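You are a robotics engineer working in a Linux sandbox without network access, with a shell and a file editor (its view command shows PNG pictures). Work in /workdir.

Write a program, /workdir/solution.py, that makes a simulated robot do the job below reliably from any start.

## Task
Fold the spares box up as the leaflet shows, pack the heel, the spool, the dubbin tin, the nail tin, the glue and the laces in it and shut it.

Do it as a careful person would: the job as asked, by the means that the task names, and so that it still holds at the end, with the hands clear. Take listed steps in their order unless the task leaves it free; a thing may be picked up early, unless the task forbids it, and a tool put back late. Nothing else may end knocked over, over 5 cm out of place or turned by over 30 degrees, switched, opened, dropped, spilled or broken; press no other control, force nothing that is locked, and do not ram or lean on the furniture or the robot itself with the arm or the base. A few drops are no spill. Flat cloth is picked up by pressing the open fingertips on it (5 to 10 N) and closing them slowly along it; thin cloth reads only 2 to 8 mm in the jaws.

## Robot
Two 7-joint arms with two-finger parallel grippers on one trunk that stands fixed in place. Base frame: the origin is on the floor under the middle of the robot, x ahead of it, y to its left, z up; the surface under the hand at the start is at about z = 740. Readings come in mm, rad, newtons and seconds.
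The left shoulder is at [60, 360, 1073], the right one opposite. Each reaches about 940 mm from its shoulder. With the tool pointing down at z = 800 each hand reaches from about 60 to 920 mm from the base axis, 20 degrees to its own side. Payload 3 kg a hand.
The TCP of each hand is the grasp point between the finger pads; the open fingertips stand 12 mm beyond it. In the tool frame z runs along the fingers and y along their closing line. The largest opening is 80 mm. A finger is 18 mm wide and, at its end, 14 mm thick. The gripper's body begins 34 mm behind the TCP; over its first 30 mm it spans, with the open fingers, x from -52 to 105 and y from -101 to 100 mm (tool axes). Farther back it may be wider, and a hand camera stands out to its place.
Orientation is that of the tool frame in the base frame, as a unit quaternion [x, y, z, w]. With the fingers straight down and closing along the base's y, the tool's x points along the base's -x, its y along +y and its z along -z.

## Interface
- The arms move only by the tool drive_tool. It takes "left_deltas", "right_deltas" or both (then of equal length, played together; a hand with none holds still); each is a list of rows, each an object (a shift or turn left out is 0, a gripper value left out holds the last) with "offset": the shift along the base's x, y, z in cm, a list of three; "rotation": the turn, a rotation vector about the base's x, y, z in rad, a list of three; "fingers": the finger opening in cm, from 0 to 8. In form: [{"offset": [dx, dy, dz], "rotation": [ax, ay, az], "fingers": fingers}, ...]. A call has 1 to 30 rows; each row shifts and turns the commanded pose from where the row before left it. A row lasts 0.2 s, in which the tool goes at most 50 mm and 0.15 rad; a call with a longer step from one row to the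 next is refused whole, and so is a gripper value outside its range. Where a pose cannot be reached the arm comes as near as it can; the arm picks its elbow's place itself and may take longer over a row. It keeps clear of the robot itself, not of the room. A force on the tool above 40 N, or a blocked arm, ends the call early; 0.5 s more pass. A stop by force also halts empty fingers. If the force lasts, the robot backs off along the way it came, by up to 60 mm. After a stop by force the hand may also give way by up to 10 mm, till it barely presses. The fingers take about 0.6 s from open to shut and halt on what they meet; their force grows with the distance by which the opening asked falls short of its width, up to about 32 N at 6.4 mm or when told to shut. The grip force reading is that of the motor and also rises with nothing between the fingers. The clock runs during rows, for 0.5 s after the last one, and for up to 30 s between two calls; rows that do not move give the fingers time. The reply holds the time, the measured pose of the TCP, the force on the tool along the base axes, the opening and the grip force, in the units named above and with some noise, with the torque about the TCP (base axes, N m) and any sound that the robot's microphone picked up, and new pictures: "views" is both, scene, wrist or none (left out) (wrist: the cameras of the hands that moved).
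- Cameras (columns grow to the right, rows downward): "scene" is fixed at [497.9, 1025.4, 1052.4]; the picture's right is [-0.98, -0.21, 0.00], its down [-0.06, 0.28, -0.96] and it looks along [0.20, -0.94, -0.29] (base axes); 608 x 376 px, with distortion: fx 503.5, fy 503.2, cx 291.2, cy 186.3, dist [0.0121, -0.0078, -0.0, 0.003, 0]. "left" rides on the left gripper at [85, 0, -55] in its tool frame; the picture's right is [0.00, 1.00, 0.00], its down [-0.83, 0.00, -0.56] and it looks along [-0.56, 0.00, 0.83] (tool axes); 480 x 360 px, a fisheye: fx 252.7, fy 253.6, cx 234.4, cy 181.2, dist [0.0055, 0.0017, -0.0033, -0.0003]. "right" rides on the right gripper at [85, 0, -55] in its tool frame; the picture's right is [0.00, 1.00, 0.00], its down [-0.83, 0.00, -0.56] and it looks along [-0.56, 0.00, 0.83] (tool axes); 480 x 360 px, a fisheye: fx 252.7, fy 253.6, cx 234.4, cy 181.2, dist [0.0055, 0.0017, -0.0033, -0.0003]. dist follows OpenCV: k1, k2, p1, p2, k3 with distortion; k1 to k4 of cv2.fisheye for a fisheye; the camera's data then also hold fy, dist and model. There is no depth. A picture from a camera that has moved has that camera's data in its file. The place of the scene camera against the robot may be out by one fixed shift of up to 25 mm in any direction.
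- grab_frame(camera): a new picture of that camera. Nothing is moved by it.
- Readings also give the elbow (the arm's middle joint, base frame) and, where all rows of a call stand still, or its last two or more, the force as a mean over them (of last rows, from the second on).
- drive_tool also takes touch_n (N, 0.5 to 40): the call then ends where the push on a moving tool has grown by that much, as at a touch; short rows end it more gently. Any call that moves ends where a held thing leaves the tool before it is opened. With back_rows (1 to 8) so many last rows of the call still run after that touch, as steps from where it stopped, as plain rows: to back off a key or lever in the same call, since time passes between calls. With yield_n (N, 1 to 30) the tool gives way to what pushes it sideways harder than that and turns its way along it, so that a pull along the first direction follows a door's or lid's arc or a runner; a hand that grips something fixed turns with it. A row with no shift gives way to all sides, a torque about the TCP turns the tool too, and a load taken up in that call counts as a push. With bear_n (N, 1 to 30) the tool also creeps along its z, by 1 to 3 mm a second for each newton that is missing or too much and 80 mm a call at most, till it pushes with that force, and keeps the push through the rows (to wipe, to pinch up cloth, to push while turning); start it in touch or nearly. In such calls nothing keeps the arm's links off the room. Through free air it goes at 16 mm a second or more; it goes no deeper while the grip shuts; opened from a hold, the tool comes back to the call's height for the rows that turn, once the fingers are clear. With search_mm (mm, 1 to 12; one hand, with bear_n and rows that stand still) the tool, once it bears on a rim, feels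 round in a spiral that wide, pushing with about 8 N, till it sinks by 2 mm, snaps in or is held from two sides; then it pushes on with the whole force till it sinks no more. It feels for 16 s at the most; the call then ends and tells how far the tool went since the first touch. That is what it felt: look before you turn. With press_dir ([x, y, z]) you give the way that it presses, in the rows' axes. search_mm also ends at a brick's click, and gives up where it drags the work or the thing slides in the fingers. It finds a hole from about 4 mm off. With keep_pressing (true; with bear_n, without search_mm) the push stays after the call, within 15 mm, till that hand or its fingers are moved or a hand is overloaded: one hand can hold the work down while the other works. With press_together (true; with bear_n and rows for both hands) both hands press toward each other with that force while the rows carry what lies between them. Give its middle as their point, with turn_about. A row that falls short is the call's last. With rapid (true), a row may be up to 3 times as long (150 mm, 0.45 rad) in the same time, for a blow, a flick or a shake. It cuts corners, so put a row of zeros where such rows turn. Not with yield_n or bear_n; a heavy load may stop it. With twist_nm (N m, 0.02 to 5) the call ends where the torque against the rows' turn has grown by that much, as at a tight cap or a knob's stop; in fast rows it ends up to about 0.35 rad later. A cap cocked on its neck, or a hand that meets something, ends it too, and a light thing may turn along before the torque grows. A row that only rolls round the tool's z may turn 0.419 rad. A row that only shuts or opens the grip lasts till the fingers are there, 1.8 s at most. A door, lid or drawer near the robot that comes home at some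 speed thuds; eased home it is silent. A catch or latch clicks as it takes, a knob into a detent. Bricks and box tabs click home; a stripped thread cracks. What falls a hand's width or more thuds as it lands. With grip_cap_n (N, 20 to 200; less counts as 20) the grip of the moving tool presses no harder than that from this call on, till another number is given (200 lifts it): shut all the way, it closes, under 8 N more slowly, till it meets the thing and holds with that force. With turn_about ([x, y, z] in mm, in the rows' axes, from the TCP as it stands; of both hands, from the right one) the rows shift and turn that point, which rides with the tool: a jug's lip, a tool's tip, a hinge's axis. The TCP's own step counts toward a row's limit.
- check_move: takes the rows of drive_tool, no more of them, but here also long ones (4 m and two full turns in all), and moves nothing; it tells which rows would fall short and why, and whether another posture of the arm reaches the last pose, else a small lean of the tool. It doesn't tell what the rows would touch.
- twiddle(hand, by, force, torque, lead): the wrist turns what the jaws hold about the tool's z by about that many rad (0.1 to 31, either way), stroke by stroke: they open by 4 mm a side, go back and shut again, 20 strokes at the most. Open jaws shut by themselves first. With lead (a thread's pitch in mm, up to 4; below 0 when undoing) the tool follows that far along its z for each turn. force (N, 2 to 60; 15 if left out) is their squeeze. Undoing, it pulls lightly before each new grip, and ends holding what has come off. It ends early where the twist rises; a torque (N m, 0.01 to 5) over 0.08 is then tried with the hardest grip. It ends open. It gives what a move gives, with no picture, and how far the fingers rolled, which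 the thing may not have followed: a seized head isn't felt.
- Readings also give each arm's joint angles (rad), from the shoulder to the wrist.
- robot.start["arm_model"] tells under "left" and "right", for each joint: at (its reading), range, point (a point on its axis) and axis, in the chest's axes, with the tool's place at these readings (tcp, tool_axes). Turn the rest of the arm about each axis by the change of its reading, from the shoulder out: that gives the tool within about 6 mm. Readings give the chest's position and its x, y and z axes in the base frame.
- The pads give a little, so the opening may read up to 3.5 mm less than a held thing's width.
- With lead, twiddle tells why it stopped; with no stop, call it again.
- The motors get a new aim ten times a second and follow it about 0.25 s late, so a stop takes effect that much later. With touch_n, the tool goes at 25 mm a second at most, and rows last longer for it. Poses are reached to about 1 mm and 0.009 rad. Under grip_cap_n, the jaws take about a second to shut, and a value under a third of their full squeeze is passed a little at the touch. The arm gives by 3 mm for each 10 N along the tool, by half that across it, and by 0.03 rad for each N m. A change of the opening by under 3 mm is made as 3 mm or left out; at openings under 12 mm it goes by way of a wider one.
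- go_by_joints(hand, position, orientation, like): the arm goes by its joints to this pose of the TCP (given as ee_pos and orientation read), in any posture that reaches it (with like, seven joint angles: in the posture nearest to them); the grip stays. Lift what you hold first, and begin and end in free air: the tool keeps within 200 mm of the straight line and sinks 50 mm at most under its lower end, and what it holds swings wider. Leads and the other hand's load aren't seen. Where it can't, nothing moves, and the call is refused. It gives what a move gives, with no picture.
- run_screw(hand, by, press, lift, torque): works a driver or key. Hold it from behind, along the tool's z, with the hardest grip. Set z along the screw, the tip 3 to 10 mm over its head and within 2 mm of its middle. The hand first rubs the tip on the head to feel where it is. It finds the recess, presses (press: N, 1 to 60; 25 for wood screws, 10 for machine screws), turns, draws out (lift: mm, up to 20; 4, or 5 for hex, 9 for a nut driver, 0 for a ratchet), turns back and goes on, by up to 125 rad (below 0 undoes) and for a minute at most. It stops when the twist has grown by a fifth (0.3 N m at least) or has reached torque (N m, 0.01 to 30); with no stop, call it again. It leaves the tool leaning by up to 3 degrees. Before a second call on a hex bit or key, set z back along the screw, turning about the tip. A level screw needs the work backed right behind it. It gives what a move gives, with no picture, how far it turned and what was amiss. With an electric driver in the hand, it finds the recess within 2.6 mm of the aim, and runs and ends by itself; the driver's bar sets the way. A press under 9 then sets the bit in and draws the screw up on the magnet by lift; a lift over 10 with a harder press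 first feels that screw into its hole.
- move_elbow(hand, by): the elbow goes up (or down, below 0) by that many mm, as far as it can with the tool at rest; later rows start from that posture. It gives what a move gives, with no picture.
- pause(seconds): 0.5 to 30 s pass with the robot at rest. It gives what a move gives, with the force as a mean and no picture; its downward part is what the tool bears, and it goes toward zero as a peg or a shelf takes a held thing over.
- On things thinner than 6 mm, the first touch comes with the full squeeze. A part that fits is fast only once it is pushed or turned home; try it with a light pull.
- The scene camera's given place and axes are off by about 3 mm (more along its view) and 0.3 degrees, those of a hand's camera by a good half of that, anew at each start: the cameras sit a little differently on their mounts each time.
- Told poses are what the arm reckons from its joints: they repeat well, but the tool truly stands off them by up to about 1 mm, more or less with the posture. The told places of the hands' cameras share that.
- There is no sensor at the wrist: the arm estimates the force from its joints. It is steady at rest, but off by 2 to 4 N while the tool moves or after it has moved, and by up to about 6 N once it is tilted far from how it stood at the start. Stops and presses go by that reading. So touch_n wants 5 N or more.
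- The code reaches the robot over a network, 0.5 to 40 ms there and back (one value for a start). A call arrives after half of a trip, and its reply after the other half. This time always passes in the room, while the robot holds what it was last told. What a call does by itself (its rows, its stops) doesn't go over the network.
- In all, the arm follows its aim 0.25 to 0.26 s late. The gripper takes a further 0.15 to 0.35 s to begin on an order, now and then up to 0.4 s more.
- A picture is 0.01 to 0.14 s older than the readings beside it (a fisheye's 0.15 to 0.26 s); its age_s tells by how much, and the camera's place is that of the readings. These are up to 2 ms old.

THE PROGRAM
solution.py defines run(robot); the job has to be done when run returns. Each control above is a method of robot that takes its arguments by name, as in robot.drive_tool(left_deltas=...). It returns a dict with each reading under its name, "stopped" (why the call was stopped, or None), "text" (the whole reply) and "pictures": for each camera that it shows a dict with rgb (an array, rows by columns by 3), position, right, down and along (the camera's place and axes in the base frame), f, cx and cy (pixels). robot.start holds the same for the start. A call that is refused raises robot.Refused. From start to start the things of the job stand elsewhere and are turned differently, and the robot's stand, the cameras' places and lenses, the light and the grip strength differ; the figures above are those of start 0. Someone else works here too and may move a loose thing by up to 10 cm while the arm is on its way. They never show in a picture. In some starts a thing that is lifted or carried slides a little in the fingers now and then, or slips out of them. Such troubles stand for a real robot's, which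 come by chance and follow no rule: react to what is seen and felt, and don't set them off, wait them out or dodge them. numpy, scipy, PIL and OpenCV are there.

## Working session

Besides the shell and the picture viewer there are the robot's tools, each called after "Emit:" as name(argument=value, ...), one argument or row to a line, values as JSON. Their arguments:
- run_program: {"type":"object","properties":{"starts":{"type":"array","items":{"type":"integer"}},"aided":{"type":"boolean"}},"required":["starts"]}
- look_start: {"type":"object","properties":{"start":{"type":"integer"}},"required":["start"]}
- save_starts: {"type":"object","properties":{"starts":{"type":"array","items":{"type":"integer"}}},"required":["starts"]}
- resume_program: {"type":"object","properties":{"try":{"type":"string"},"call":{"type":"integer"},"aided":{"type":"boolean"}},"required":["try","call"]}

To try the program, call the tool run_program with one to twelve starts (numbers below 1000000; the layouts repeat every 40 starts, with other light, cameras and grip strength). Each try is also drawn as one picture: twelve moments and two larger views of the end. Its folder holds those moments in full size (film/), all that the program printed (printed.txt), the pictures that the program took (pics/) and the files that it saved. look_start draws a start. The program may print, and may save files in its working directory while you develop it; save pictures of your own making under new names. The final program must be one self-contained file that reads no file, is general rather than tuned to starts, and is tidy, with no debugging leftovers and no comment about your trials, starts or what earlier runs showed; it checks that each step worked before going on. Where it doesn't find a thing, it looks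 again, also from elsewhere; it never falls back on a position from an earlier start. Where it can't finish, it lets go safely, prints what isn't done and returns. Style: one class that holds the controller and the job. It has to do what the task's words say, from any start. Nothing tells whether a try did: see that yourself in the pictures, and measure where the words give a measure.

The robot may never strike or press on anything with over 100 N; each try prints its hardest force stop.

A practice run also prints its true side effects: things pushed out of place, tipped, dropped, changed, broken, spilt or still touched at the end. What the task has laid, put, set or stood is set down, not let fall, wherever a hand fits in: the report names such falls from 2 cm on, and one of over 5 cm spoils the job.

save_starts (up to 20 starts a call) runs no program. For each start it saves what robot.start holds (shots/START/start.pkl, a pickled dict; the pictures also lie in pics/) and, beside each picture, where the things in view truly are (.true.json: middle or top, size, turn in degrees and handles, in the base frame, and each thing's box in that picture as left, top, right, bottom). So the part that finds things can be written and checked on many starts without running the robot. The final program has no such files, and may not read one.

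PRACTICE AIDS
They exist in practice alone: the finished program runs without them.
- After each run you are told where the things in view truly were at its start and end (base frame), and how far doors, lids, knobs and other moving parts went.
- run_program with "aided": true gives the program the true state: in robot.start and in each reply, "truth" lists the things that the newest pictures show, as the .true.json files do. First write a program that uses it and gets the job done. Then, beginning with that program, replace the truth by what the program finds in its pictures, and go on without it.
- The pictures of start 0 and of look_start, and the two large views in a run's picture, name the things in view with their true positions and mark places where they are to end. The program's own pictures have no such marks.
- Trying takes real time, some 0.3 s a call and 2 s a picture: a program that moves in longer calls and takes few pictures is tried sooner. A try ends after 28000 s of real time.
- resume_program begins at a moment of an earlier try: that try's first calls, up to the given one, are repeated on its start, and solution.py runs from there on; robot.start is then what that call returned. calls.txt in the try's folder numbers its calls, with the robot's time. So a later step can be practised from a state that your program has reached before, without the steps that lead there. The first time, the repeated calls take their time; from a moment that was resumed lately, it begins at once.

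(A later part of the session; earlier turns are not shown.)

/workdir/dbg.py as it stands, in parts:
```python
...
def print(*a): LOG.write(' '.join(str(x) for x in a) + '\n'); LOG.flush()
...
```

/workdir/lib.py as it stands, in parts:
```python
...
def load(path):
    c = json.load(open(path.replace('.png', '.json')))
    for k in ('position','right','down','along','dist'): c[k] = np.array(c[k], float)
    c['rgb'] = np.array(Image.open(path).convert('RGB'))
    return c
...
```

Emit:
run_program(
  starts=[200,201,202,203,204,205,206,207],
)

```text
start 200: the program ran to its end; ended at 873 s after 448 calls; force stops 0; side effects: none; picture: runs/076_start200/film.png
truly, at the start (base frame, mm): spares box middle [654.0, 224.0, 742.0], turned -6.0 degrees; heel middle [839.0, -29.0, 748.0], turned 179.0 degrees; spares box inside top [655.0, 226.0, 743.0], turned -6.0 degrees; spool middle [715.0, -176.0, 751.0], turned -136.0 degrees; dubbin tin middle [596.0, -39.0, 748.0], turned -50.0 degrees; nail tin middle [746.0, -87.0, 748.0], turned -70.0 degrees; glue middle [499.0, -44.0, 749.0], turned 115.0 degrees; laces middle [620.0, -133.0, 749.0], turned -130.0 degrees; cream jar middle [522.0, -447.0, 763.0], turned -90.0 degrees; suede eraser middle [612.0, -432.0, 757.0], turned -90.0 degrees; spares box left back ear middle [528.0, 350.0, 742.0], turned to -0.0 degrees (shut 90.0, open 0.0); spares box back wall middle [666.0, 337.0, 742.0], turned to -0.1 degrees (shut 90.0, open 0.0); spares box left side middle [517.0, 238.0, 742.0], turned to -0.0 degrees (shut 90.0, open 0.0); spares box left lid wing middle [550.0, 461.0, 742.0], turned to 0.0 degrees (shut 90.0, open 0.0); spares box lid middle [677.0, 445.0, 742.0], turned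 to 0.1 degrees (shut 90.0, open 0.0); spares box left front ear middle [506.0, 126.0, 742.0], turned to 0.0 degrees (shut 90.0, open 0.0)
truly, at the end (base frame, mm): spares box middle [584.0, 3.0, 741.0], turned 0.0 degrees; spares box wall top middle [584.0, -81.0, 795.0], turned to 85.1 degrees (shut 90.0, open 0.0); spares box front wall middle [584.0, -84.0, 768.0], turned to 89.5 degrees (shut 90.0, open 0.0); spares box inner wall middle [584.0, -77.0, 769.0], turned to 94.1 degrees (shut 90.0, open 0.0); spares box lid middle [584.0, 10.0, 792.0], turned to 94.2 degrees (shut 90.0, open 0.0); spares box left lid wing middle [478.0, 7.0, 771.0], turned to 93.3 degrees (shut 90.0, open 0.0); spares box left side middle [473.0, 3.0, 768.0], turned to 89.6 degrees (shut 90.0, open 0.0); spares box right side middle [696.0, 3.0, 768.0], turned to 89.6 degrees (shut 90.0, open 0.0); suede eraser middle [612.0, -432.0, 757.0], turned -90.0 degrees; spares box back wall middle [584.0, 91.0, 768.0], turned to 87.7 degrees (shut 90.0, open 0.0); cream jar middle [522.0, -447.0, 763.0], turned -90.0 degrees; leaflet middle [936.0, 318.0, 873.0], turned -91.0 degrees; welt brush middle [522.0, -552.0, 759.0], turned -90.0 degrees
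truly, parts that move: spares box left back ear turns from 90 (shut) to 0 (open) degrees: -0 at the start, -0 to 164.8 on the way, 89.5 at the end; spares box back wall turns from 90 (shut) to 0 (open) degrees: -0.1 at the start, -0.9 to 90.6 on the way, 87.7 at the end; spares box left side turns from 90 (shut) to 0 (open) degrees: -0 at the start, -1.2 to 91.5 on the way, 89.6 at the end; spares box left lid wing turns from 90 (shut) to 0 (open) degrees: 0 at the start, 0 to 163.1 on the way, 93.3 at the end; spares box lid turns from 90 (shut) to 0 (open) degrees: 0.1 at the start, -1.5 to 94.2 on the way, 94.2 at the end; spares box left front ear turns from 90 (shut) to 0 (open) degrees: 0 at the start, -0.1 to 164.3 on the way, 89.6 at the end; spares box front wall turns from 90 (shut) to 0 (open) degrees: 0 at the start, 0 to 90.5 on the way, 89.5 at the end; spares box inner wall turns from 90 (shut) to 0 (open) degrees: 0 at the start, 0 to 111.1 on the way, 94.1 at the end
The box is folded, packed and shut.

start 201: the program ran to its end; ended at 1084 s after 538 calls; force stops 0; side effects: none; picture: runs/076_start201/film.png
truly, at the start (base frame, mm): spares box middle [683.0, 195.0, 742.0], turned 14.0 degrees; heel middle [563.0, 18.0, 751.0], turned -103.0 degrees; spares box inside top [683.0, 196.0, 743.0], turned 14.0 degrees; spool middle [683.0, -112.0, 751.0], turned -13.0 degrees; dubbin tin middle [766.0, -86.0, 748.0], turned -44.0 degrees; nail tin middle [847.0, -55.0, 748.0], turned 109.0 degrees; glue middle [577.0, -75.0, 749.0], turned -48.0 degrees; laces middle [782.0, -217.0, 749.0], turned -153.0 degrees; spares box left back ear middle [522.0, 270.0, 742.0], turned to 0.0 degrees (shut 90.0, open 0.0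); spares box left side middle [549.0, 161.0, 742.0], turned to -0.0 degrees (shut 90.0, open 0.0); spares box left lid wing middle [505.0, 381.0, 742.0], turned to -0.0 degrees (shut 90.0, open 0.0); spares box back wall middle [656.0, 304.0, 742.0], turned to -0.0 degrees (shut 90.0, open 0.0); spares box left front ear middle [577.0, 52.0, 741.0], turned to -0.0 degrees (shut 90.0, open 0.0); spares box lid middle [629.0, 409.0, 742.0], turned to 0.0 degrees (shut 90.0, open 0.0); spares box front wall middle [711.0, 85.0, 742.0], turned to -0.0 degrees (shut 90.0, open 0.0); spares box lid flap middle [604.0, 509.0, 742.0], turned to 0.0 degrees (shut 90.0, open 0.0)
truly, at the end (base frame, mm): spares box middle [631.0, -61.0, 741.0], turned 1.0 degrees; spares box wall top middle [632.0, -144.0, 795.0], turned to 90.2 degrees (shut 90.0, open 0.0); spares box lid flap middle [632.0, -136.0, 781.0], turned to 89.6 degrees (shut 90.0, open 0.0); spares box front wall middle [632.0, -148.0, 768.0], turned to 89.5 degrees (shut 90.0, open 0.0); spares box lid middle [631.0, -53.0, 799.0], turned to 89.6 degrees (shut 90.0, open 0.0); spares box left lid wing middle [525.0, -59.0, 778.0], turned to 92.2 degrees (shut 90.0, open 0.0); spares box left side middle [519.0, -62.0, 768.0], turned to 89.5 degrees (shut 90.0, open 0.0); spares box right side middle [743.0, -59.0, 768.0], turned to 89.5 degrees (shut 90.0, open 0.0); spares box back wall middle [630.0, 27.0, 768.0], turned to 87.4 degrees (shut 90.0, open 0.0); suede eraser middle [662.0, -532.0, 757.0], turned -90.0 degrees; cream jar middle [572.0, -547.0, 763.0], turned -90.0 degrees
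truly, parts that move: spares box left back ear turns from 90 (shut) to 0 (open) degrees: 0 at the start, 0 to 164.2 on the way, 89.4 at the end; spares box left side turns from 90 (shut) to 0 (open) degrees: -0 at the start, -1.1 to 91.8 on the way, 89.5 at the end; spares box left lid wing turns from 90 (shut) to 0 (open) degrees: -0 at the start, -0 to 164.3 on the way, 92.2 at the end; spares box back wall turns from 90 (shut) to 0 (open) degrees: -0 at the start, -0.6 to 90.7 on the way, 87.4 at the end; spares box left front ear turns from 90 (shut) to 0 (open) degrees: -0 at the start, -0 to 164.1 on the way, 89.6 at the end; spares box lid turns from 90 (shut) to 0 (open) degrees: 0 at the start, -1.4 to 94 on the way, 89.6 at the end; spares box front wall turns from 90 (shut) to 0 (open) degrees: -0 at the start, -0 to 90.5 on the way, 89.5 at the end; spares box lid flap turns from 90 (shut) to 0 (open) degrees: 0 at the start, 0 to 154.8 on the way, 89.6 at the end
The box is folded, packed and shut.

start 202: the program ran to its end; ended at 849 s after 433 calls; force stops 0; side effects: none; picture: runs/076_start202/film.png
truly, at the start (base frame, mm): spares box middle [638.0, 190.0, 741.0], turned -3.0 degrees; heel middle [700.0, -196.0, 748.0], turned 104.0 degrees; spares box inside top [638.0, 192.0, 743.0], turned -3.0 degrees; spool middle [783.0, -51.0, 751.0], turned 60.0 degrees; dubbin tin middle [645.0, -68.0, 748.0], turned -85.0 degrees; nail tin middle [513.0, -176.0, 748.0], turned 118.0 degrees; glue middle [781.0, -219.0, 749.0], turned -147.0 degrees; laces middle [600.0, -238.0, 749.0], turned -120.0 degrees; spares box front wall middle [633.0, 77.0, 741.0], turned to -0.0 degrees (shut 90.0, open 0.0); spares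 box left side middle [500.0, 197.0, 741.0], turned to 0.0 degrees (shut 90.0, open 0.0); spares box left front ear middle [495.0, 84.0, 741.0], turned to -0.0 degrees (shut 90.0, open 0.0); spares box wall top middle [631.0, 47.0, 741.0], turned to -0.0 degrees (shut 90.0, open 0.0); spares box inner wall middle [630.0, 18.0, 741.0], turned to -0.0 degrees (shut 90.0, open 0.0); spares box back wall middle [643.0, 304.0, 741.0], turned to -0.0 degrees (shut 90.0, open 0.0); spares box left back ear middle [505.0, 309.0, 741.0], turned to 0.0 degrees (shut 90.0, open 0.0); spares box right side middle [776.0, 184.0, 741.0], turned to 0.0 degrees (shut 90.0, open 0.0)
truly, at the end (base frame, mm): spares box middle [582.0, 3.0, 741.0], turned 0.0 degrees; spares box wall top middle [583.0, -81.0, 795.0], turned to 84.8 degrees (shut 90.0, open 0.0); spares box front wall middle [583.0, -84.0, 768.0], turned to 89.5 degrees (shut 90.0, open 0.0); spares box inner wall middle [583.0, -77.0, 769.0], turned to 94.4 degrees (shut 90.0, open 0.0); spares box lid middle [582.0, 10.0, 792.0], turned to 94.2 degrees (shut 90.0, open 0.0); spares box right side middle [694.0, 3.0, 768.0], turned to 89.6 degrees (shut 90.0, open 0.0); spares box left side middle [471.0, 2.0, 768.0], turned to 89.6 degrees (shut 90.0, open 0.0); spares box back wall middle [582.0, 90.0, 768.0], turned to 87.7 degrees (shut 90.0, open 0.0); spares box left back ear middle [500.0, 86.0, 768.0], turned to 89.8 degrees (shut 90.0, open 0.0); suede eraser middle [612.0, -582.0, 757.0], turned -90.0 degrees
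truly, parts that move: spares box front wall turns from 90 (shut) to 0 (open) degrees: -0 at the start, -0 to 90.6 on the way, 89.5 at the end; spares box left side turns from 90 (shut) to 0 (open) degrees: 0 at the start, -0.8 to 92 on the way, 89.6 at the end; spares box left front ear turns from 90 (shut) to 0 (open) degrees: -0 at the start, -0 to 165.8 on the way, 89.6 at the end; spares box wall top turns from 90 (shut) to 0 (open) degrees: -0 at the start, -0 to 98.3 on the way, 84.8 at the end; spares box inner wall turns from 90 (shut) to 0 (open) degrees: -0 at the start, -0 to 112.3 on the way, 94.4 at the end; spares box back wall turns from 90 (shut) to 0 (open) degrees: -0 at the start, -0.9 to 90.6 on the way, 87.7 at the end; spares box left back ear turns from 90 (shut) to 0 (open) degrees: 0 at the start, 0 to 165.4 on the way, 89.8 at the end; spares box right side turns from 90 (shut) to 0 (open) degrees: 0 at the start, -0.2 to 92 on the way, 89.6 at the end
The box is folded, packed and shut.

start 203: the program ran to its end; ended at 894 s after 452 calls; force stops 0; side effects: none; picture: runs/076_start203/film.png
truly, at the start (base frame, mm): spares box middle [567.0, 226.0, 741.0], turned 7.0 degrees; heel middle [783.0, 63.0, 748.0], turned -26.0 degrees; spares box inside top [567.0, 228.0, 743.0], turned 7.0 degrees; spool middle [739.0, -63.0, 751.0], turned -104.0 degrees; dubbin tin middle [639.0, -74.0, 748.0], turned 179.0 degrees; nail tin middle [480.0, -199.0, 748.0], turned 38.0 degrees; glue middle [480.0, -90.0, 749.0], turned -84.0 degrees; laces middle [549.0, -46.0, 749.0], turned 4.0 degrees; spares box inner wall middle [588.0, 55.0, 741.0], turned to -0.0 degrees (shut 90.0, open 0.0); spares box left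 side middle [430.0, 209.0, 741.0], turned to 0.0 degrees (shut 90.0, open 0.0); spares box wall top middle [585.0, 84.0, 741.0], turned to -0.0 degrees (shut 90.0, open 0.0); spares box left back ear middle [417.0, 321.0, 741.0], turned to 0.0 degrees (shut 90.0, open 0.0); spares box back wall middle [554.0, 339.0, 741.0], turned to -0.0 degrees (shut 90.0, open 0.0); spares box front wall middle [581.0, 114.0, 741.0], turned to -0.0 degrees (shut 90.0, open 0.0); spares box left front ear middle [444.0, 98.0, 741.0], turned to -0.0 degrees (shut 90.0, open 0.0); spares box left lid wing middle [413.0, 434.0, 741.0], turned to 0.0 degrees (shut 90.0, open 0.0)
truly, at the end (base frame, mm): spares box middle [565.0, -1.0, 741.0], turned 0.0 degrees; spares box wall top middle [564.0, -85.0, 795.0], turned to 85.5 degrees (shut 90.0, open 0.0); spares box front wall middle [564.0, -88.0, 768.0], turned to 89.5 degrees (shut 90.0, open 0.0); spares box inner wall middle [564.0, -81.0, 769.0], turned to 93.7 degrees (shut 90.0, open 0.0); spares box lid middle [565.0, 6.0, 792.0], turned to 94.2 degrees (shut 90.0, open 0.0); spares box left lid wing middle [460.0, 4.0, 771.0], turned to 94.6 degrees (shut 90.0, open 0.0); spares box right side middle [677.0, -2.0, 768.0], turned to 89.6 degrees (shut 90.0, open 0.0); spares box left side middle [453.0, 0.0, 768.0], turned to 89.6 degrees (shut 90.0, open 0.0); spares box back wall middle [566.0, 87.0, 768.0], turned to 87.8 degrees (shut 90.0, open 0.0); suede eraser middle [562.0, -482.0, 757.0], turned -90.0 degrees; cream jar middle [472.0, -497.0, 763.0], turned -90.0 degrees; leaflet middle [972.0, 273.0, 873.0], turned -93.0 degrees
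truly, parts that move: spares box inner wall turns from 90 (shut) to 0 (open) degrees: -0 at the start, -0 to 114.8 on the way, 93.7 at the end; spares box left side turns from 90 (shut) to 0 (open) degrees: 0 at the start, -0.1 to 92 on the way, 89.6 at the end; spares box wall top turns from 90 (shut) to 0 (open) degrees: -0 at the start, -0 to 98.2 on the way, 85.5 at the end; spares box left back ear turns from 90 (shut) to 0 (open) degrees: 0 at the start, 0 to 164.5 on the way, 89.8 at the end; spares box back wall turns from 90 (shut) to 0 (open) degrees: -0 at the start, -0.7 to 90.5 on the way, 87.8 at the end; spares box front wall turns from 90 (shut) to 0 (open) degrees: -0 at the start, -0 to 90.5 on the way, 89.5 at the end; spares box left front ear turns from 90 (shut) to 0 (open) degrees: -0 at the start, -0 to 163.2 on the way, 89.6 at the end; spares box left lid wing turns from 90 (shut) to 0 (open) degrees: 0 at the start, 0 to 164.3 on the way, 94.6 at the end
The box is folded, packed and shut.

start 204: the program ran to its end; ended at 774 s after 394 calls; force stops 0; side effects: none; picture: runs/076_start204/film.png
truly, at the start (base frame, mm): spares box middle [564.0, 179.0, 741.0], turned 9.0 degrees; heel middle [487.0, -167.0, 748.0], turned -58.0 degrees; spares box inside top [564.0, 181.0, 743.0], turned 9.0 degrees; spool middle [677.0, -214.0, 751.0], turned -63.0 degrees; dubbin tin middle [447.0, -85.0, 748.0], turned -93.0 degrees; nail tin middle [379.0, -232.0, 748.0], turned -35.0 degrees; glue middle [749.0, -126.0, 749.0], turned -74.0 degrees; laces middle [587.0, -152.0, 749.0], turned 125.0 degrees; spares box left side middle [428.0, 157.0, 741.0], turned to 0.0 degrees (shut 90.0, open 0.0); spares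 box front wall middle [582.0, 67.0, 741.0], turned to -0.0 degrees (shut 90.0, open 0.0); spares box left front ear middle [446.0, 46.0, 741.0], turned to -0.0 degrees (shut 90.0, open 0.0); spares box wall top middle [587.0, 38.0, 741.0], turned to -0.0 degrees (shut 90.0, open 0.0); spares box inner wall middle [591.0, 9.0, 741.0], turned to -0.0 degrees (shut 90.0, open 0.0); spares box back wall middle [546.0, 291.0, 741.0], turned to -0.0 degrees (shut 90.0, open 0.0); spares box left back ear middle [410.0, 269.0, 741.0], turned to 0.0 degrees (shut 90.0, open 0.0); spares box right side middle [701.0, 201.0, 741.0], turned to 0.0 degrees (shut 90.0, open 0.0)
truly, at the end (base frame, mm): spares box middle [508.0, 0.0, 741.0], turned 0.0 degrees; spares box wall top middle [509.0, -84.0, 795.0], turned to 86.0 degrees (shut 90.0, open 0.0); spares box front wall middle [509.0, -87.0, 768.0], turned to 89.5 degrees (shut 90.0, open 0.0); spares box inner wall middle [508.0, -80.0, 769.0], turned to 93.2 degrees (shut 90.0, open 0.0); spares box lid middle [508.0, 7.0, 792.0], turned to 94.2 degrees (shut 90.0, open 0.0); spares box left lid wing middle [402.0, 4.0, 771.0], turned to 93.7 degrees (shut 90.0, open 0.0); spares box left side middle [396.0, -1.0, 768.0], turned to 89.6 degrees (shut 90.0, open 0.0); spares box right side middle [620.0, 0.0, 768.0], turned to 89.6 degrees (shut 90.0, open 0.0); spares box back wall middle [508.0, 87.0, 768.0], turned to 87.8 degrees (shut 90.0, open 0.0); leaflet middle [859.0, 264.0, 873.0], turned -93.0 degrees; suede eraser middle [512.0, -532.0, 757.0], turned -90.0 degrees; cream jar middle [422.0, -547.0, 763.0], turned -90.0 degrees
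truly, parts that move: spares box left side turns from 90 (shut) to 0 (open) degrees: 0 at the start, -0.1 to 91.1 on the way, 89.6 at the end; spares box front wall turns from 90 (shut) to 0 (open) degrees: -0 at the start, -0 to 90.5 on the way, 89.5 at the end; spares box left front ear turns from 90 (shut) to 0 (open) degrees: -0 at the start, -0 to 166.8 on the way, 89.6 at the end; spares box wall top turns from 90 (shut) to 0 (open) degrees: -0 at the start, -0 to 98.6 on the way, 86 at the end; spares box inner wall turns from 90 (shut) to 0 (open) degrees: -0 at the start, -0 to 110.3 on the way, 93.2 at the end; spares box back wall turns from 90 (shut) to 0 (open) degrees: -0 at the start, -1 to 90.6 on the way, 87.8 at the end; spares box left back ear turns from 90 (shut) to 0 (open) degrees: 0 at the start, 0 to 164.2 on the way, 89.7 at the end; spares box right side turns from 90 (shut) to 0 (open) degrees: 0 at the start, -0.1 to 92 on the way, 89.6 at the end
The box is folded, packed and shut.

start 205: the program ran to its end; ended at 909 s after 458 calls; force stops 1, the hardest at 40 N; side effects: none; picture: runs/076_start205/film.png
truly, at the start (base frame, mm): spares box middle [629.0, 131.0, 741.0], turned -20.0 degrees; heel middle [504.0, -136.0, 748.0], turned 27.0 degrees; spares box inside top [630.0, 133.0, 743.0], turned -20.0 degrees; spool middle [809.0, -86.0, 751.0], turned -170.0 degrees; dubbin tin middle [524.0, -282.0, 748.0], turned -63.0 degrees; nail tin middle [715.0, -109.0, 748.0], turned 167.0 degrees; glue middle [871.0, -220.0, 749.0], turned -4.0 degrees; laces middle [688.0, -221.0, 749.0], turned -129.0 degrees; suede eraser middle [612.0, -532.0, 757.0], turned -90.0 degrees; cream jar middle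 [522.0, -547.0, 763.0], turned -90.0 degrees; spares box back wall middle [668.0, 238.0, 741.0], turned to -0.0 degrees (shut 90.0, open 0.0); spares box left side middle [500.0, 178.0, 741.0], turned to 0.0 degrees (shut 90.0, open 0.0); spares box front wall middle [591.0, 25.0, 741.0], turned to -0.0 degrees (shut 90.0, open 0.0); spares box left back ear middle [538.0, 284.0, 741.0], turned to 0.0 degrees (shut 90.0, open 0.0); welt brush middle [522.0, -652.0, 759.0], turned -90.0 degrees; spares box right side middle [759.0, 84.0, 741.0], turned to 0.0 degrees (shut 90.0, open 0.0)
truly, at the end (base frame, mm): spares box wall top middle [583.0, -79.0, 795.0], turned to 85.1 degrees (shut 90.0, open 0.0); spares box front wall middle [583.0, -82.0, 768.0], turned to 89.5 degrees (shut 90.0, open 0.0); spares box inner wall middle [583.0, -75.0, 769.0], turned to 94.1 degrees (shut 90.0, open 0.0); spares box lid middle [582.0, 12.0, 791.0], turned to 94.5 degrees (shut 90.0, open 0.0); spares box left lid wing middle [476.0, 9.0, 770.0], turned to 92.8 degrees (shut 90.0, open 0.0); spares box left side middle [471.0, 4.0, 768.0], turned to 89.6 degrees (shut 90.0, open 0.0); spares box right side middle [694.0, 5.0, 768.0], turned to 89.6 degrees (shut 90.0, open 0.0); spares box back wall middle [582.0, 92.0, 768.0], turned to 87.8 degrees (shut 90.0, open 0.0); suede eraser middle [612.0, -532.0, 757.0], turned -90.0 degrees; cream jar middle [522.0, -547.0, 763.0], turned -90.0 degrees
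truly, parts that move: spares box back wall turns from 90 (shut) to 0 (open) degrees: -0 at the start, -0.8 to 90.6 on the way, 87.8 at the end; spares box left side turns from 90 (shut) to 0 (open) degrees: 0 at the start, -0.8 to 90.9 on the way, 89.6 at the end; spares box front wall turns from 90 (shut) to 0 (open) degrees: -0 at the start, -0 to 90.5 on the way, 89.5 at the end; spares box left back ear turns from 90 (shut) to 0 (open) degrees: 0 at the start, 0 to 163.5 on the way, 89.8 at the end; spares box right side turns from 90 (shut) to 0 (open) degrees: 0 at the start, -0.2 to 92 on the way, 89.6 at the end; spares box left front ear turns from 90 (shut) to 0 (open) degrees: -0 at the start, -0.1 to 164.3 on the way, 89.6 at the end; spares box left lid wing turns from 90 (shut) to 0 (open) degrees: 0 at the start, 0 to 161.8 on the way, 92.8 at the end; spares box wall top turns from 90 (shut) to 0 (open) degrees: -0 at the start, -0 to 98 on the way, 85.1 at the end
While trying to fold the flap: stopped in row 2 (right hand): the force on the tool passed its limit at 40 N (the readings are from after the stop); the commanded pose is now the measured one
The box is folded, packed and shut.

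start 206: the program ran to its end; ended at 895 s after 449 calls; force stops 0; side effects: none; picture: runs/076_start206/film.png
truly, at the start (base frame, mm): spares box middle [614.0, 285.0, 741.0], turned 8.0 degrees; heel middle [842.0, 13.0, 748.0], turned -119.0 degrees; spares box inside top [613.0, 287.0, 743.0], turned 8.0 degrees; spool middle [502.0, -22.0, 751.0], turned 151.0 degrees; dubbin tin middle [499.0, -102.0, 748.0], turned -12.0 degrees; nail tin middle [645.0, -179.0, 748.0], turned -75.0 degrees; glue middle [594.0, -36.0, 749.0], turned 124.0 degrees; laces middle [765.0, 13.0, 749.0], turned -89.0 degrees; spares box left side middle [477.0, 266.0, 741.0], turned to 0.0 degrees (shut 90.0, open 0.0); spares box left back ear middle [462.0, 378.0, 741.0], turned to 0.0 degrees (shut 90.0, open 0.0); spares box left front ear middle [492.0, 155.0, 741.0], turned to -0.0 degrees (shut 90.0, open 0.0); spares box back wall middle [598.0, 397.0, 741.0], turned to -0.0 degrees (shut 90.0, open 0.0); spares box front wall middle [629.0, 173.0, 741.0], turned to -0.0 degrees (shut 90.0, open 0.0); spares box wall top middle [633.0, 143.0, 741.0], turned to -0.0 degrees (shut 90.0, open 0.0); spares box left lid wing middle [457.0, 490.0, 741.0], turned to 0.0 degrees (shut 90.0, open 0.0); spares box inner wall middle [637.0, 114.0, 741.0], turned to -0.0 degrees (shut 90.0, open 0.0)
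truly, at the end (base frame, mm): spares box wall top middle [584.0, -85.0, 795.0], turned to 86.0 degrees (shut 90.0, open 0.0); spares box front wall middle [584.0, -88.0, 768.0], turned to 89.5 degrees (shut 90.0, open 0.0); spares box inner wall middle [584.0, -81.0, 769.0], turned to 93.2 degrees (shut 90.0, open 0.0); spares box lid middle [584.0, 5.0, 792.0], turned to 94.2 degrees (shut 90.0, open 0.0); spares box left side middle [473.0, -1.0, 768.0], turned to 89.6 degrees (shut 90.0, open 0.0); spares box right side middle [696.0, -2.0, 768.0], turned to 89.6 degrees (shut 90.0, open 0.0); spares box back wall middle [585.0, 86.0, 768.0], turned to 87.8 degrees (shut 90.0, open 0.0); suede eraser middle [612.0, -482.0, 757.0], turned -90.0 degrees; cream jar middle [522.0, -497.0, 763.0], turned -90.0 degrees; leaflet middle [964.0, 328.0, 873.0], turned -90.0 degrees
truly, parts that move: spares box left side turns from 90 (shut) to 0 (open) degrees: 0 at the start, -0.7 to 92 on the way, 89.6 at the end; spares box left back ear turns from 90 (shut) to 0 (open) degrees: 0 at the start, 0 to 165.5 on the way, 89.8 at the end; spares box left front ear turns from 90 (shut) to 0 (open) degrees: -0 at the start, -0.1 to 165.1 on the way, 89.6 at the end; spares box back wall turns from 90 (shut) to 0 (open) degrees: -0 at the start, -0.8 to 90.6 on the way, 87.8 at the end; spares box front wall turns from 90 (shut) to 0 (open) degrees: -0 at the start, -0 to 90.5 on the way, 89.5 at the end; spares box wall top turns from 90 (shut) to 0 (open) degrees: -0 at the start, -0 to 98.5 on the way, 86 at the end; spares box left lid wing turns from 90 (shut) to 0 (open) degrees: 0 at the start, 0 to 164 on the way, 94.2 at the end; spares box inner wall turns from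 90 (shut) to 0 (open) degrees: -0 at the start, -0 to 110.6 on the way, 93.2 at the end
The box is folded, packed and shut.

start 207: the program ran to its end; ended at 920 s after 465 calls; force stops 1, the hardest at 40 N; side effects: none; picture: runs/076_start207/film.png
truly, at the start (base frame, mm): spares box middle [684.0, 288.0, 741.0], turned -8.0 degrees; heel middle [645.0, -25.0, 748.0], turned 84.0 degrees; spares box inside top [684.0, 290.0, 743.0], turned -8.0 degrees; spool middle [859.0, -111.0, 751.0], turned 106.0 degrees; dubbin tin middle [663.0, -195.0, 748.0], turned -31.0 degrees; nail tin middle [733.0, -19.0, 748.0], turned 162.0 degrees; glue middle [559.0, -149.0, 749.0], turned 76.0 degrees; laces middle [762.0, -107.0, 749.0], turned 21.0 degrees; spares box left side middle [547.0, 309.0, 741.0], turned to 0.0 degrees (shut 90.0, open 0.0); spares box left front ear middle [531.0, 197.0, 741.0], turned to -0.0 degrees (shut 90.0, open 0.0); spares box left back ear middle [564.0, 420.0, 741.0], turned to 0.0 degrees (shut 90.0, open 0.0); spares box front wall middle [667.0, 176.0, 741.0], turned to -0.0 degrees (shut 90.0, open 0.0); spares box wall top middle [663.0, 147.0, 741.0], turned to -0.0 degrees (shut 90.0, open 0.0); spares box inner wall middle [658.0, 118.0, 741.0], turned to -0.0 degrees (shut 90.0, open 0.0); spares box back wall middle [701.0, 400.0, 741.0], turned to -0.0 degrees (shut 90.0, open 0.0); spares box left lid wing middle [591.0, 529.0, 741.0], turned to 0.0 degrees (shut 90.0, open 0.0)
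truly, at the end (base frame, mm): spares box middle [584.0, -1.0, 741.0], turned 0.0 degrees; spares box wall top middle [584.0, -84.0, 795.0], turned to 85.8 degrees (shut 90.0, open 0.0); spares box front wall middle [584.0, -88.0, 768.0], turned to 89.5 degrees (shut 90.0, open 0.0); spares box inner wall middle [584.0, -81.0, 769.0], turned to 93.4 degrees (shut 90.0, open 0.0); spares box lid middle [584.0, 6.0, 792.0], turned to 94.2 degrees (shut 90.0, open 0.0); spares box left lid wing middle [478.0, 3.0, 771.0], turned to 93.5 degrees (shut 90.0, open 0.0); spares box left side middle [472.0, -1.0, 768.0], turned to 89.6 degrees (shut 90.0, open 0.0); spares box right side middle [695.0, -1.0, 768.0], turned to 89.6 degrees (shut 90.0, open 0.0); spares box back wall middle [584.0, 87.0, 768.0], turned to 87.8 degrees (shut 90.0, open 0.0); suede eraser middle [612.0, -482.0, 757.0], turned -90.0 degrees; cream jar middle [522.0, -497.0, 763.0], turned -90.0 degrees
truly, parts that move: spares box left side turns from 90 (shut) to 0 (open) degrees: 0 at the start, -1.1 to 92 on the way, 89.6 at the end; spares box left front ear turns from 90 (shut) to 0 (open) degrees: -0 at the start, -0.1 to 164.9 on the way, 89.6 at the end; spares box left back ear turns from 90 (shut) to 0 (open) degrees: 0 at the start, 0 to 164.9 on the way, 89.7 at the end; spares box front wall turns from 90 (shut) to 0 (open) degrees: -0 at the start, -0.1 to 90.5 on the way, 89.5 at the end; spares box wall top turns from 90 (shut) to 0 (open) degrees: -0 at the start, -0 to 98.3 on the way, 85.8 at the end; spares box inner wall turns from 90 (shut) to 0 (open) degrees: -0 at the start, -0 to 107.3 on the way, 93.4 at the end; spares box back wall turns from 90 (shut) to 0 (open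) degrees: -0 at the start, -1.1 to 90.6 on the way, 87.8 at the end; spares box left lid wing turns from 90 (shut) to 0 (open) degrees: 0 at the start, 0 to 163 on the way, 93.5 at the end
While trying to shut the lid: stopped in row 4 (right hand): the force on the tool passed its limit at 40 N (the readings are from after the stop); the commanded pose is now the measured one
The box is folded, packed and shut.
```

View /workdir/runs/076_start201/film.png

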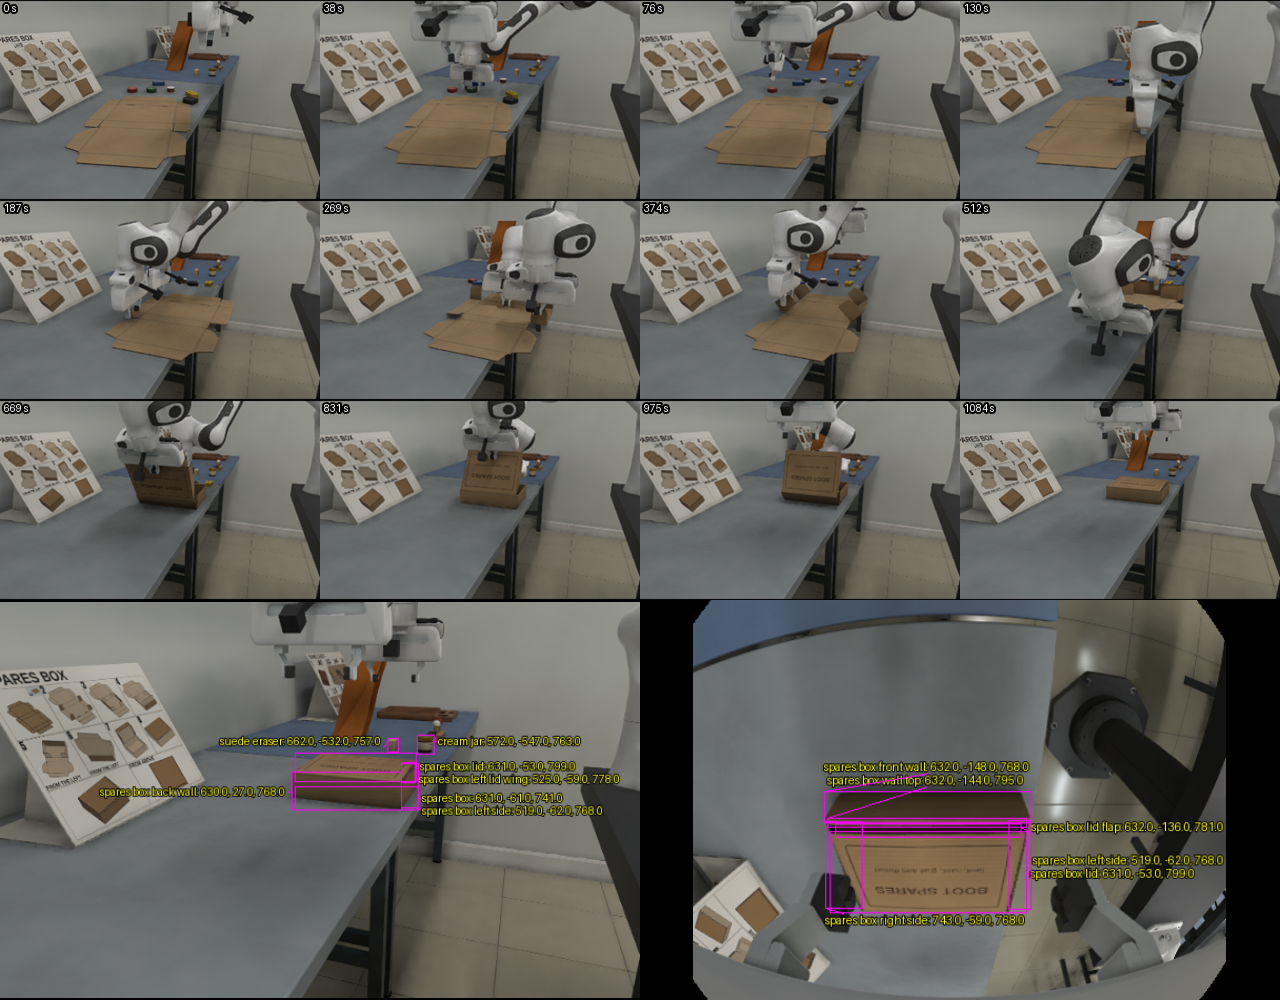

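```bash
cd /workdir; ls runs/076_start201 runs/076_start201/film; ls runs/076_start201/pics | tail -12; tail -75 runs/076_start201/calls.txt | cut -c1-200
```

```text
runs/076_start201:
calls.txt
film
film.png
pics
printed.txt
solution.py

runs/076_start201/film:
00_0s.png
01_38s.png
02_76s.png
03_130s.png
04_187s.png
05_269s.png
06_374s.png
07_512s.png
08_669s.png
09_831s.png
10_975s.png
11_1084s.png
537_left.json
537_left.png
538_right.json
538_right.png
561_left.json
561_left.png
562_right.json
562_right.png
595_left.json
595_left.png
596_right.json
596_right.png
464 929.0 s drive_tool
465 930.4 s drive_tool
466 932.7 s drive_tool
467 935.2 s drive_tool
468 941.2 s drive_tool
469 942.1 s drive_tool
470 943.0 s drive_tool
471 943.8 s drive_tool
472 945.3 s drive_tool
473 951.9 s drive_tool
474 952.8 s drive_tool
475 954.3 s drive_tool
476 955.8 s drive_tool
477 959.1 s drive_tool
478 960.5 s drive_tool
479 962.2 s drive_tool
480 963.5 s drive_tool
481 967.8 s drive_tool
482 967.9 s grab_frame
483 967.9 s grab_frame
484 970.7 s drive_tool
485 972.1 s drive_tool
486 973.9 s drive_tool
487 975.2 s drive_tool
488 977.5 s drive_tool
489 980.0 s drive_tool
490 986.0 s drive_tool
491 986.9 s drive_tool
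492 988.0 s drive_tool
493 988.8 s drive_tool
494 991.0 s drive_tool
495 997.8 s drive_tool
496 999.5 s drive_tool
497 1001.0 s drive_tool
498 1002.4 s drive_tool
499 1005.8 s drive_tool
500 1007.1 s drive_tool
501 1008.8 s drive_tool
502 1010.1 s drive_tool
503 1014.5 s drive_tool
504 1016.1 s go_by_joints
505 1016.1 s grab_frame
506 1016.1 s grab_frame
507 1019.1 s drive_tool
508 1020.5 s drive_tool
509 1022.3 s drive_tool
510 1023.7 s drive_tool
511 1026.0 s drive_tool
512 1028.5 s drive_tool
513 1034.5 s drive_tool
514 1035.4 s drive_tool
515 1036.5 s drive_tool
516 1037.3 s drive_tool
517 1038.9 s drive_tool
518 1045.5 s drive_tool
519 1046.5 s drive_tool
520 1048.0 s drive_tool
521 1049.4 s drive_tool
522 1050.8 s drive_tool
523 1051.7 s drive_tool
524 1057.7 s drive_tool
525 1059.2 s drive_tool
526 1060.4 s drive_tool
527 1061.6 s drive_tool
528 1062.5 s drive_tool
529 1068.9 s drive_tool
530 1070.4 s drive_tool
531 1071.9 s drive_tool
532 1075.2 s drive_tool
533 1076.5 s drive_tool
534 1078.3 s drive_tool
535 1079.6 s drive_tool
536 1083.9 s drive_tool
537 1084.0 s grab_frame
538 1084.0 s grab_frame
```

```bash
cd /workdir && ls runs/076_start201/pics | grep png | tail -9; sed -n 440,464p runs/076_start201/calls.txt | tr '\n' ';'; python3 - <<'E'
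import cv2,glob,numpy as np
fs=sorted(glob.glob('runs/076_start201/pics/*.png'))[-8:]
im=[cv2.imread(f) for f in fs]
cv2.imwrite('/tmp/a.png',np.vstack([np.hstack(im[0::2]),np.hstack(im[1::2])]))
E
```

```text
493_right.png
514_left.png
515_right.png
537_left.png
538_right.png
561_left.png
562_right.png
595_left.png
596_right.png
440 880.5 s drive_tool;441 881.8 s drive_tool;442 883.7 s drive_tool;443 885.0 s drive_tool;444 887.4 s drive_tool;445 889.9 s drive_tool;446 895.9 s drive_tool;447 896.8 s drive_tool;448 897.7 s drive_tool;449 898.4 s drive_tool;450 900.1 s drive_tool;451 906.7 s drive_tool;452 907.6 s drive_tool;453 909.2 s drive_tool;454 910.6 s drive_tool;455 914.0 s drive_tool;456 915.3 s drive_tool;457 917.0 s drive_tool;458 918.5 s drive_tool;459 922.8 s drive_tool;460 922.9 s grab_frame;461 922.9 s grab_frame;462 925.7 s drive_tool;463 927.1 s drive_tool;464 929.0 s drive_tool;
```

View /tmp/a.png

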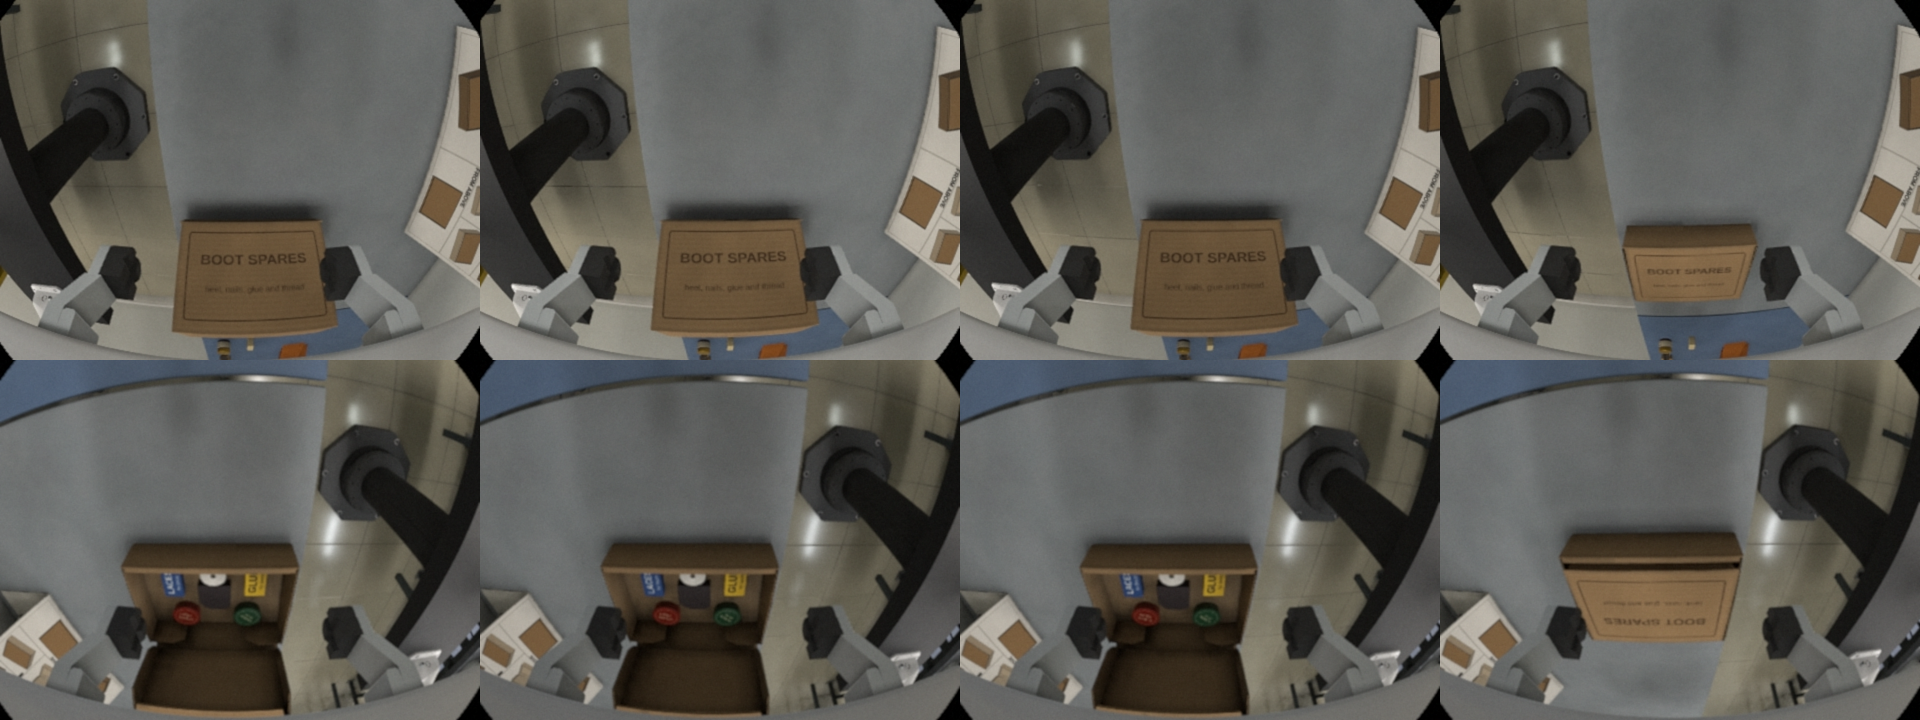

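```bash
cd /workdir && for d in runs/068_* runs/069_* runs/075_*; do echo -n "$d "; awk '/STEP shut/{f=1;next} f&&/ box |REJECT/{printf "[%s %s %s %s] ", $4,$5,$6,$0~/LF|L=/?"":""; n++} END{print n}' $d/log.txt; done; python3 - <<'E'
import pickle
t=pickle.load(open('/workdir/tables.pkl','rb'))
print({s:round(t[s][0]) for s in range(40)})
E
grep -n grab_frame runs/076_start201/calls.txt | tail -22 | tr '\n' ';'
```

```text
runs/068_start43 [566 -1 -0.1 ] [folded, packed and ] 2
runs/068_start44 [508 -2 -0.4 ] [folded, packed and ] 2
runs/068_start45 [583 -0 0.3 ] [folded, packed and ] 2
runs/068_start46 [582 2 -0.1 ] [folded, packed and ] 2
runs/068_start47 [583 1 -0.1 ] [folded, packed and ] 2
runs/068_start49 [556 1 -0.4 ] [folded, packed and ] 2
runs/068_start52 [633 -2 -0.0 ] [folded, packed and ] 2
runs/068_start53 [561 2 -0.7 ] [folded, packed and ] 2
runs/068_start55 [583 3 -0.1 ] [folded, packed and ] 2
runs/068_start56 [562 -2 -0.9 ] [folded, packed and ] 2
runs/068_start57 [631 2 0.2 ] [folded, packed and ] 2
runs/068_start58 [582 2 0.5 ] [folded, packed and ] 2
runs/069_start145 [549 3 -0.2 ] [folded, packed and ] 2
runs/069_start48 [543 2 0.5 ] [folded, packed and ] 2
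runs/069_start60 [631 0 -0.4 ] [folded, packed and ] 2
runs/069_start61 [583 2 0.4 ] [folded, packed and ] 2
runs/069_start62 [412 -4 0.9 ] [folded, packed and ] 2
runs/069_start64 [630 0 -0.2 ] [folded, packed and ] 2
runs/069_start69 [561 0 -0.5 ] [folded, packed and ] 2
runs/069_start70 [490 3 -0.1 ] [folded, packed and ] 2
runs/069_start71 [583 3 -0.1 ] [folded, packed and ] 2
runs/069_start72 [584 0 0.3 ] [folded, packed and ] 2
runs/069_start74 [507 3 -0.1 ] [folded, packed and ] 2
runs/069_start76 [583 4 -0.4 ] [folded, packed and ] 2
runs/075_start103 [583 -1 0.4 ] [folded, packed and ] 2
runs/075_start109 [563 -6 -1.3 ] [562 -8 -1.7 ] [560 -8 -1.6 ] [560 1 -1.6 ] [560 9 -1.1 ] 5
runs/075_start83 [563 5 -0.1 ] [folded, packed and ] 2
runs/075_start86 [586 -7 -1.5 ] [587 1 -1.4 ] [587 8 -1.2 ] [587 11 -1.0 ] [586 11 -0.9 ] [folded, packed and ] 6
runs/075_start89 [556 5 -0.2 ] [555 10 0.0 ] [folded, packed and ] 3
runs/075_start92 [634 -0 -0.1 ] [folded, packed and ] 2
runs/075_start95 [583 -4 1.6 ] [folded, packed and ] 2
runs/075_start98 [593 -1 0.6 ] [594 -3 0.3 ] [592 -4 0.1 ] [592 -6 -0.1 ] [590 -7 -0.1 ] 5
{0: 444, 1: 494, 2: 450, 3: 422, 4: 240, 5: 446, 6: 448, 7: 446, 8: 402, 9: 402, 10: 456, 11: 438, 12: 496, 13: 398, 14: 240, 15: 456, 16: 428, 17: 494, 18: 240, 19: 240, 20: 494, 21: 450, 22: 240, 23: 448, 24: 496, 25: 240, 26: 482, 27: 416, 28: 392, 29: 240, 30: 240, 31: 478, 32: 516, 33: 240, 34: 240, 35: 496, 36: 446, 37: 240, 38: 240, 39: 480}
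344:344 701.7 s grab_frame;355:355 720.5 s grab_frame;357:357 723.4 s grab_frame;368:368 743.5 s grab_frame;370:370 746.9 s grab_frame;381:381 766.0 s grab_frame;383:383 769.4 s grab_frame;394:394 788.2 s grab_frame;396:396 791.1 s grab_frame;407:407 811.3 s grab_frame;409:409 814.4 s grab_frame;410:410 814.4 s grab_frame;438:438 877.4 s grab_frame;439:439 877.5 s grab_frame;460:460 922.9 s grab_frame;461:461 922.9 s grab_frame;482:482 967.9 s grab_frame;483:483 967.9 s grab_frame;505:505 1016.1 s grab_frame;506:506 1016.1 s grab_frame;537:537 1084.0 s grab_frame;538:538 1084.0 s grab_frame;
```

```bash
cd /workdir && ls runs/076_start201/pics | head -20 | tr '\n' ' '; cat runs/076_start201/pics/$(ls runs/076_start201/pics | grep json | sed -n 4p); echo; grep grab_frame runs/076_start201/calls.txt | head -6; ls shots/1 shots/1/pics; cat x1.py
```

```text
000_left.json 000_left.png 000_right.json 000_right.png 000_scene.json 000_scene.png 002_left.json 002_left.png 003_right.json 003_right.png 006_left.json 006_left.png 007_right.json 007_right.png 009_right.json 009_right.png 023_right.json 023_right.png 025_right.json 025_right.png {"position": [474.3, 253.9, 1054.7], "right": [-0.0002, 1.0, 0.0011], "down": [0.8272, -0.0004, 0.5618], "along": [0.5618, 0.0011, -0.8272], "f": 252.7, "cx": 234.4, "cy": 181.2, "fy": 253.6, "dist": [0.0055, 0.0017, -0.0033, -0.0003], "model": "fisheye", "age_s": 0.221}
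2 4.2 s grab_frame
3 4.2 s grab_frame
5 8.0 s grab_frame
6 8.0 s grab_frame
8 10.9 s grab_frame
19 28.4 s grab_frame
shots/1:
pics
start.pkl

shots/1/pics:
000_left.json
000_left.png
000_left.true.json
000_right.json
000_right.png
000_right.true.json
000_scene.json
000_scene.png
000_scene.true.json
def run(robot):
    job = resume(robot, '/workdir/runs/069_start71/state_414.pkl'); self = job
    plan = [103, 128, 128]
    real = job.tuck_flap
    def tuck(gape, most):
        m = plan.pop(0) if plan else None
        show(job, 'before')
        ok = real(gape, m or most); show(job, 'tuck %s %s -> %s' % (gape, m or most, ok)); return ok
    job.tuck_flap = tuck
    n = [0]; shut = job.shut
    def sh():
        n[0] += 1
        if n[0] > 2: raise ValueError('enough')
        shut()
    job.shut = sh
    try:
        job.shut_box()
        job.robot.r.pause(seconds=25); show(job, 'later')
    except Exception as e: print(repr(e))
```

Emit:
save_starts(
  starts=[201],
)

```text
shots/201: start.pkl, pics/000_scene.true.json, pics/000_right.true.json, pics/000_left.true.json
```

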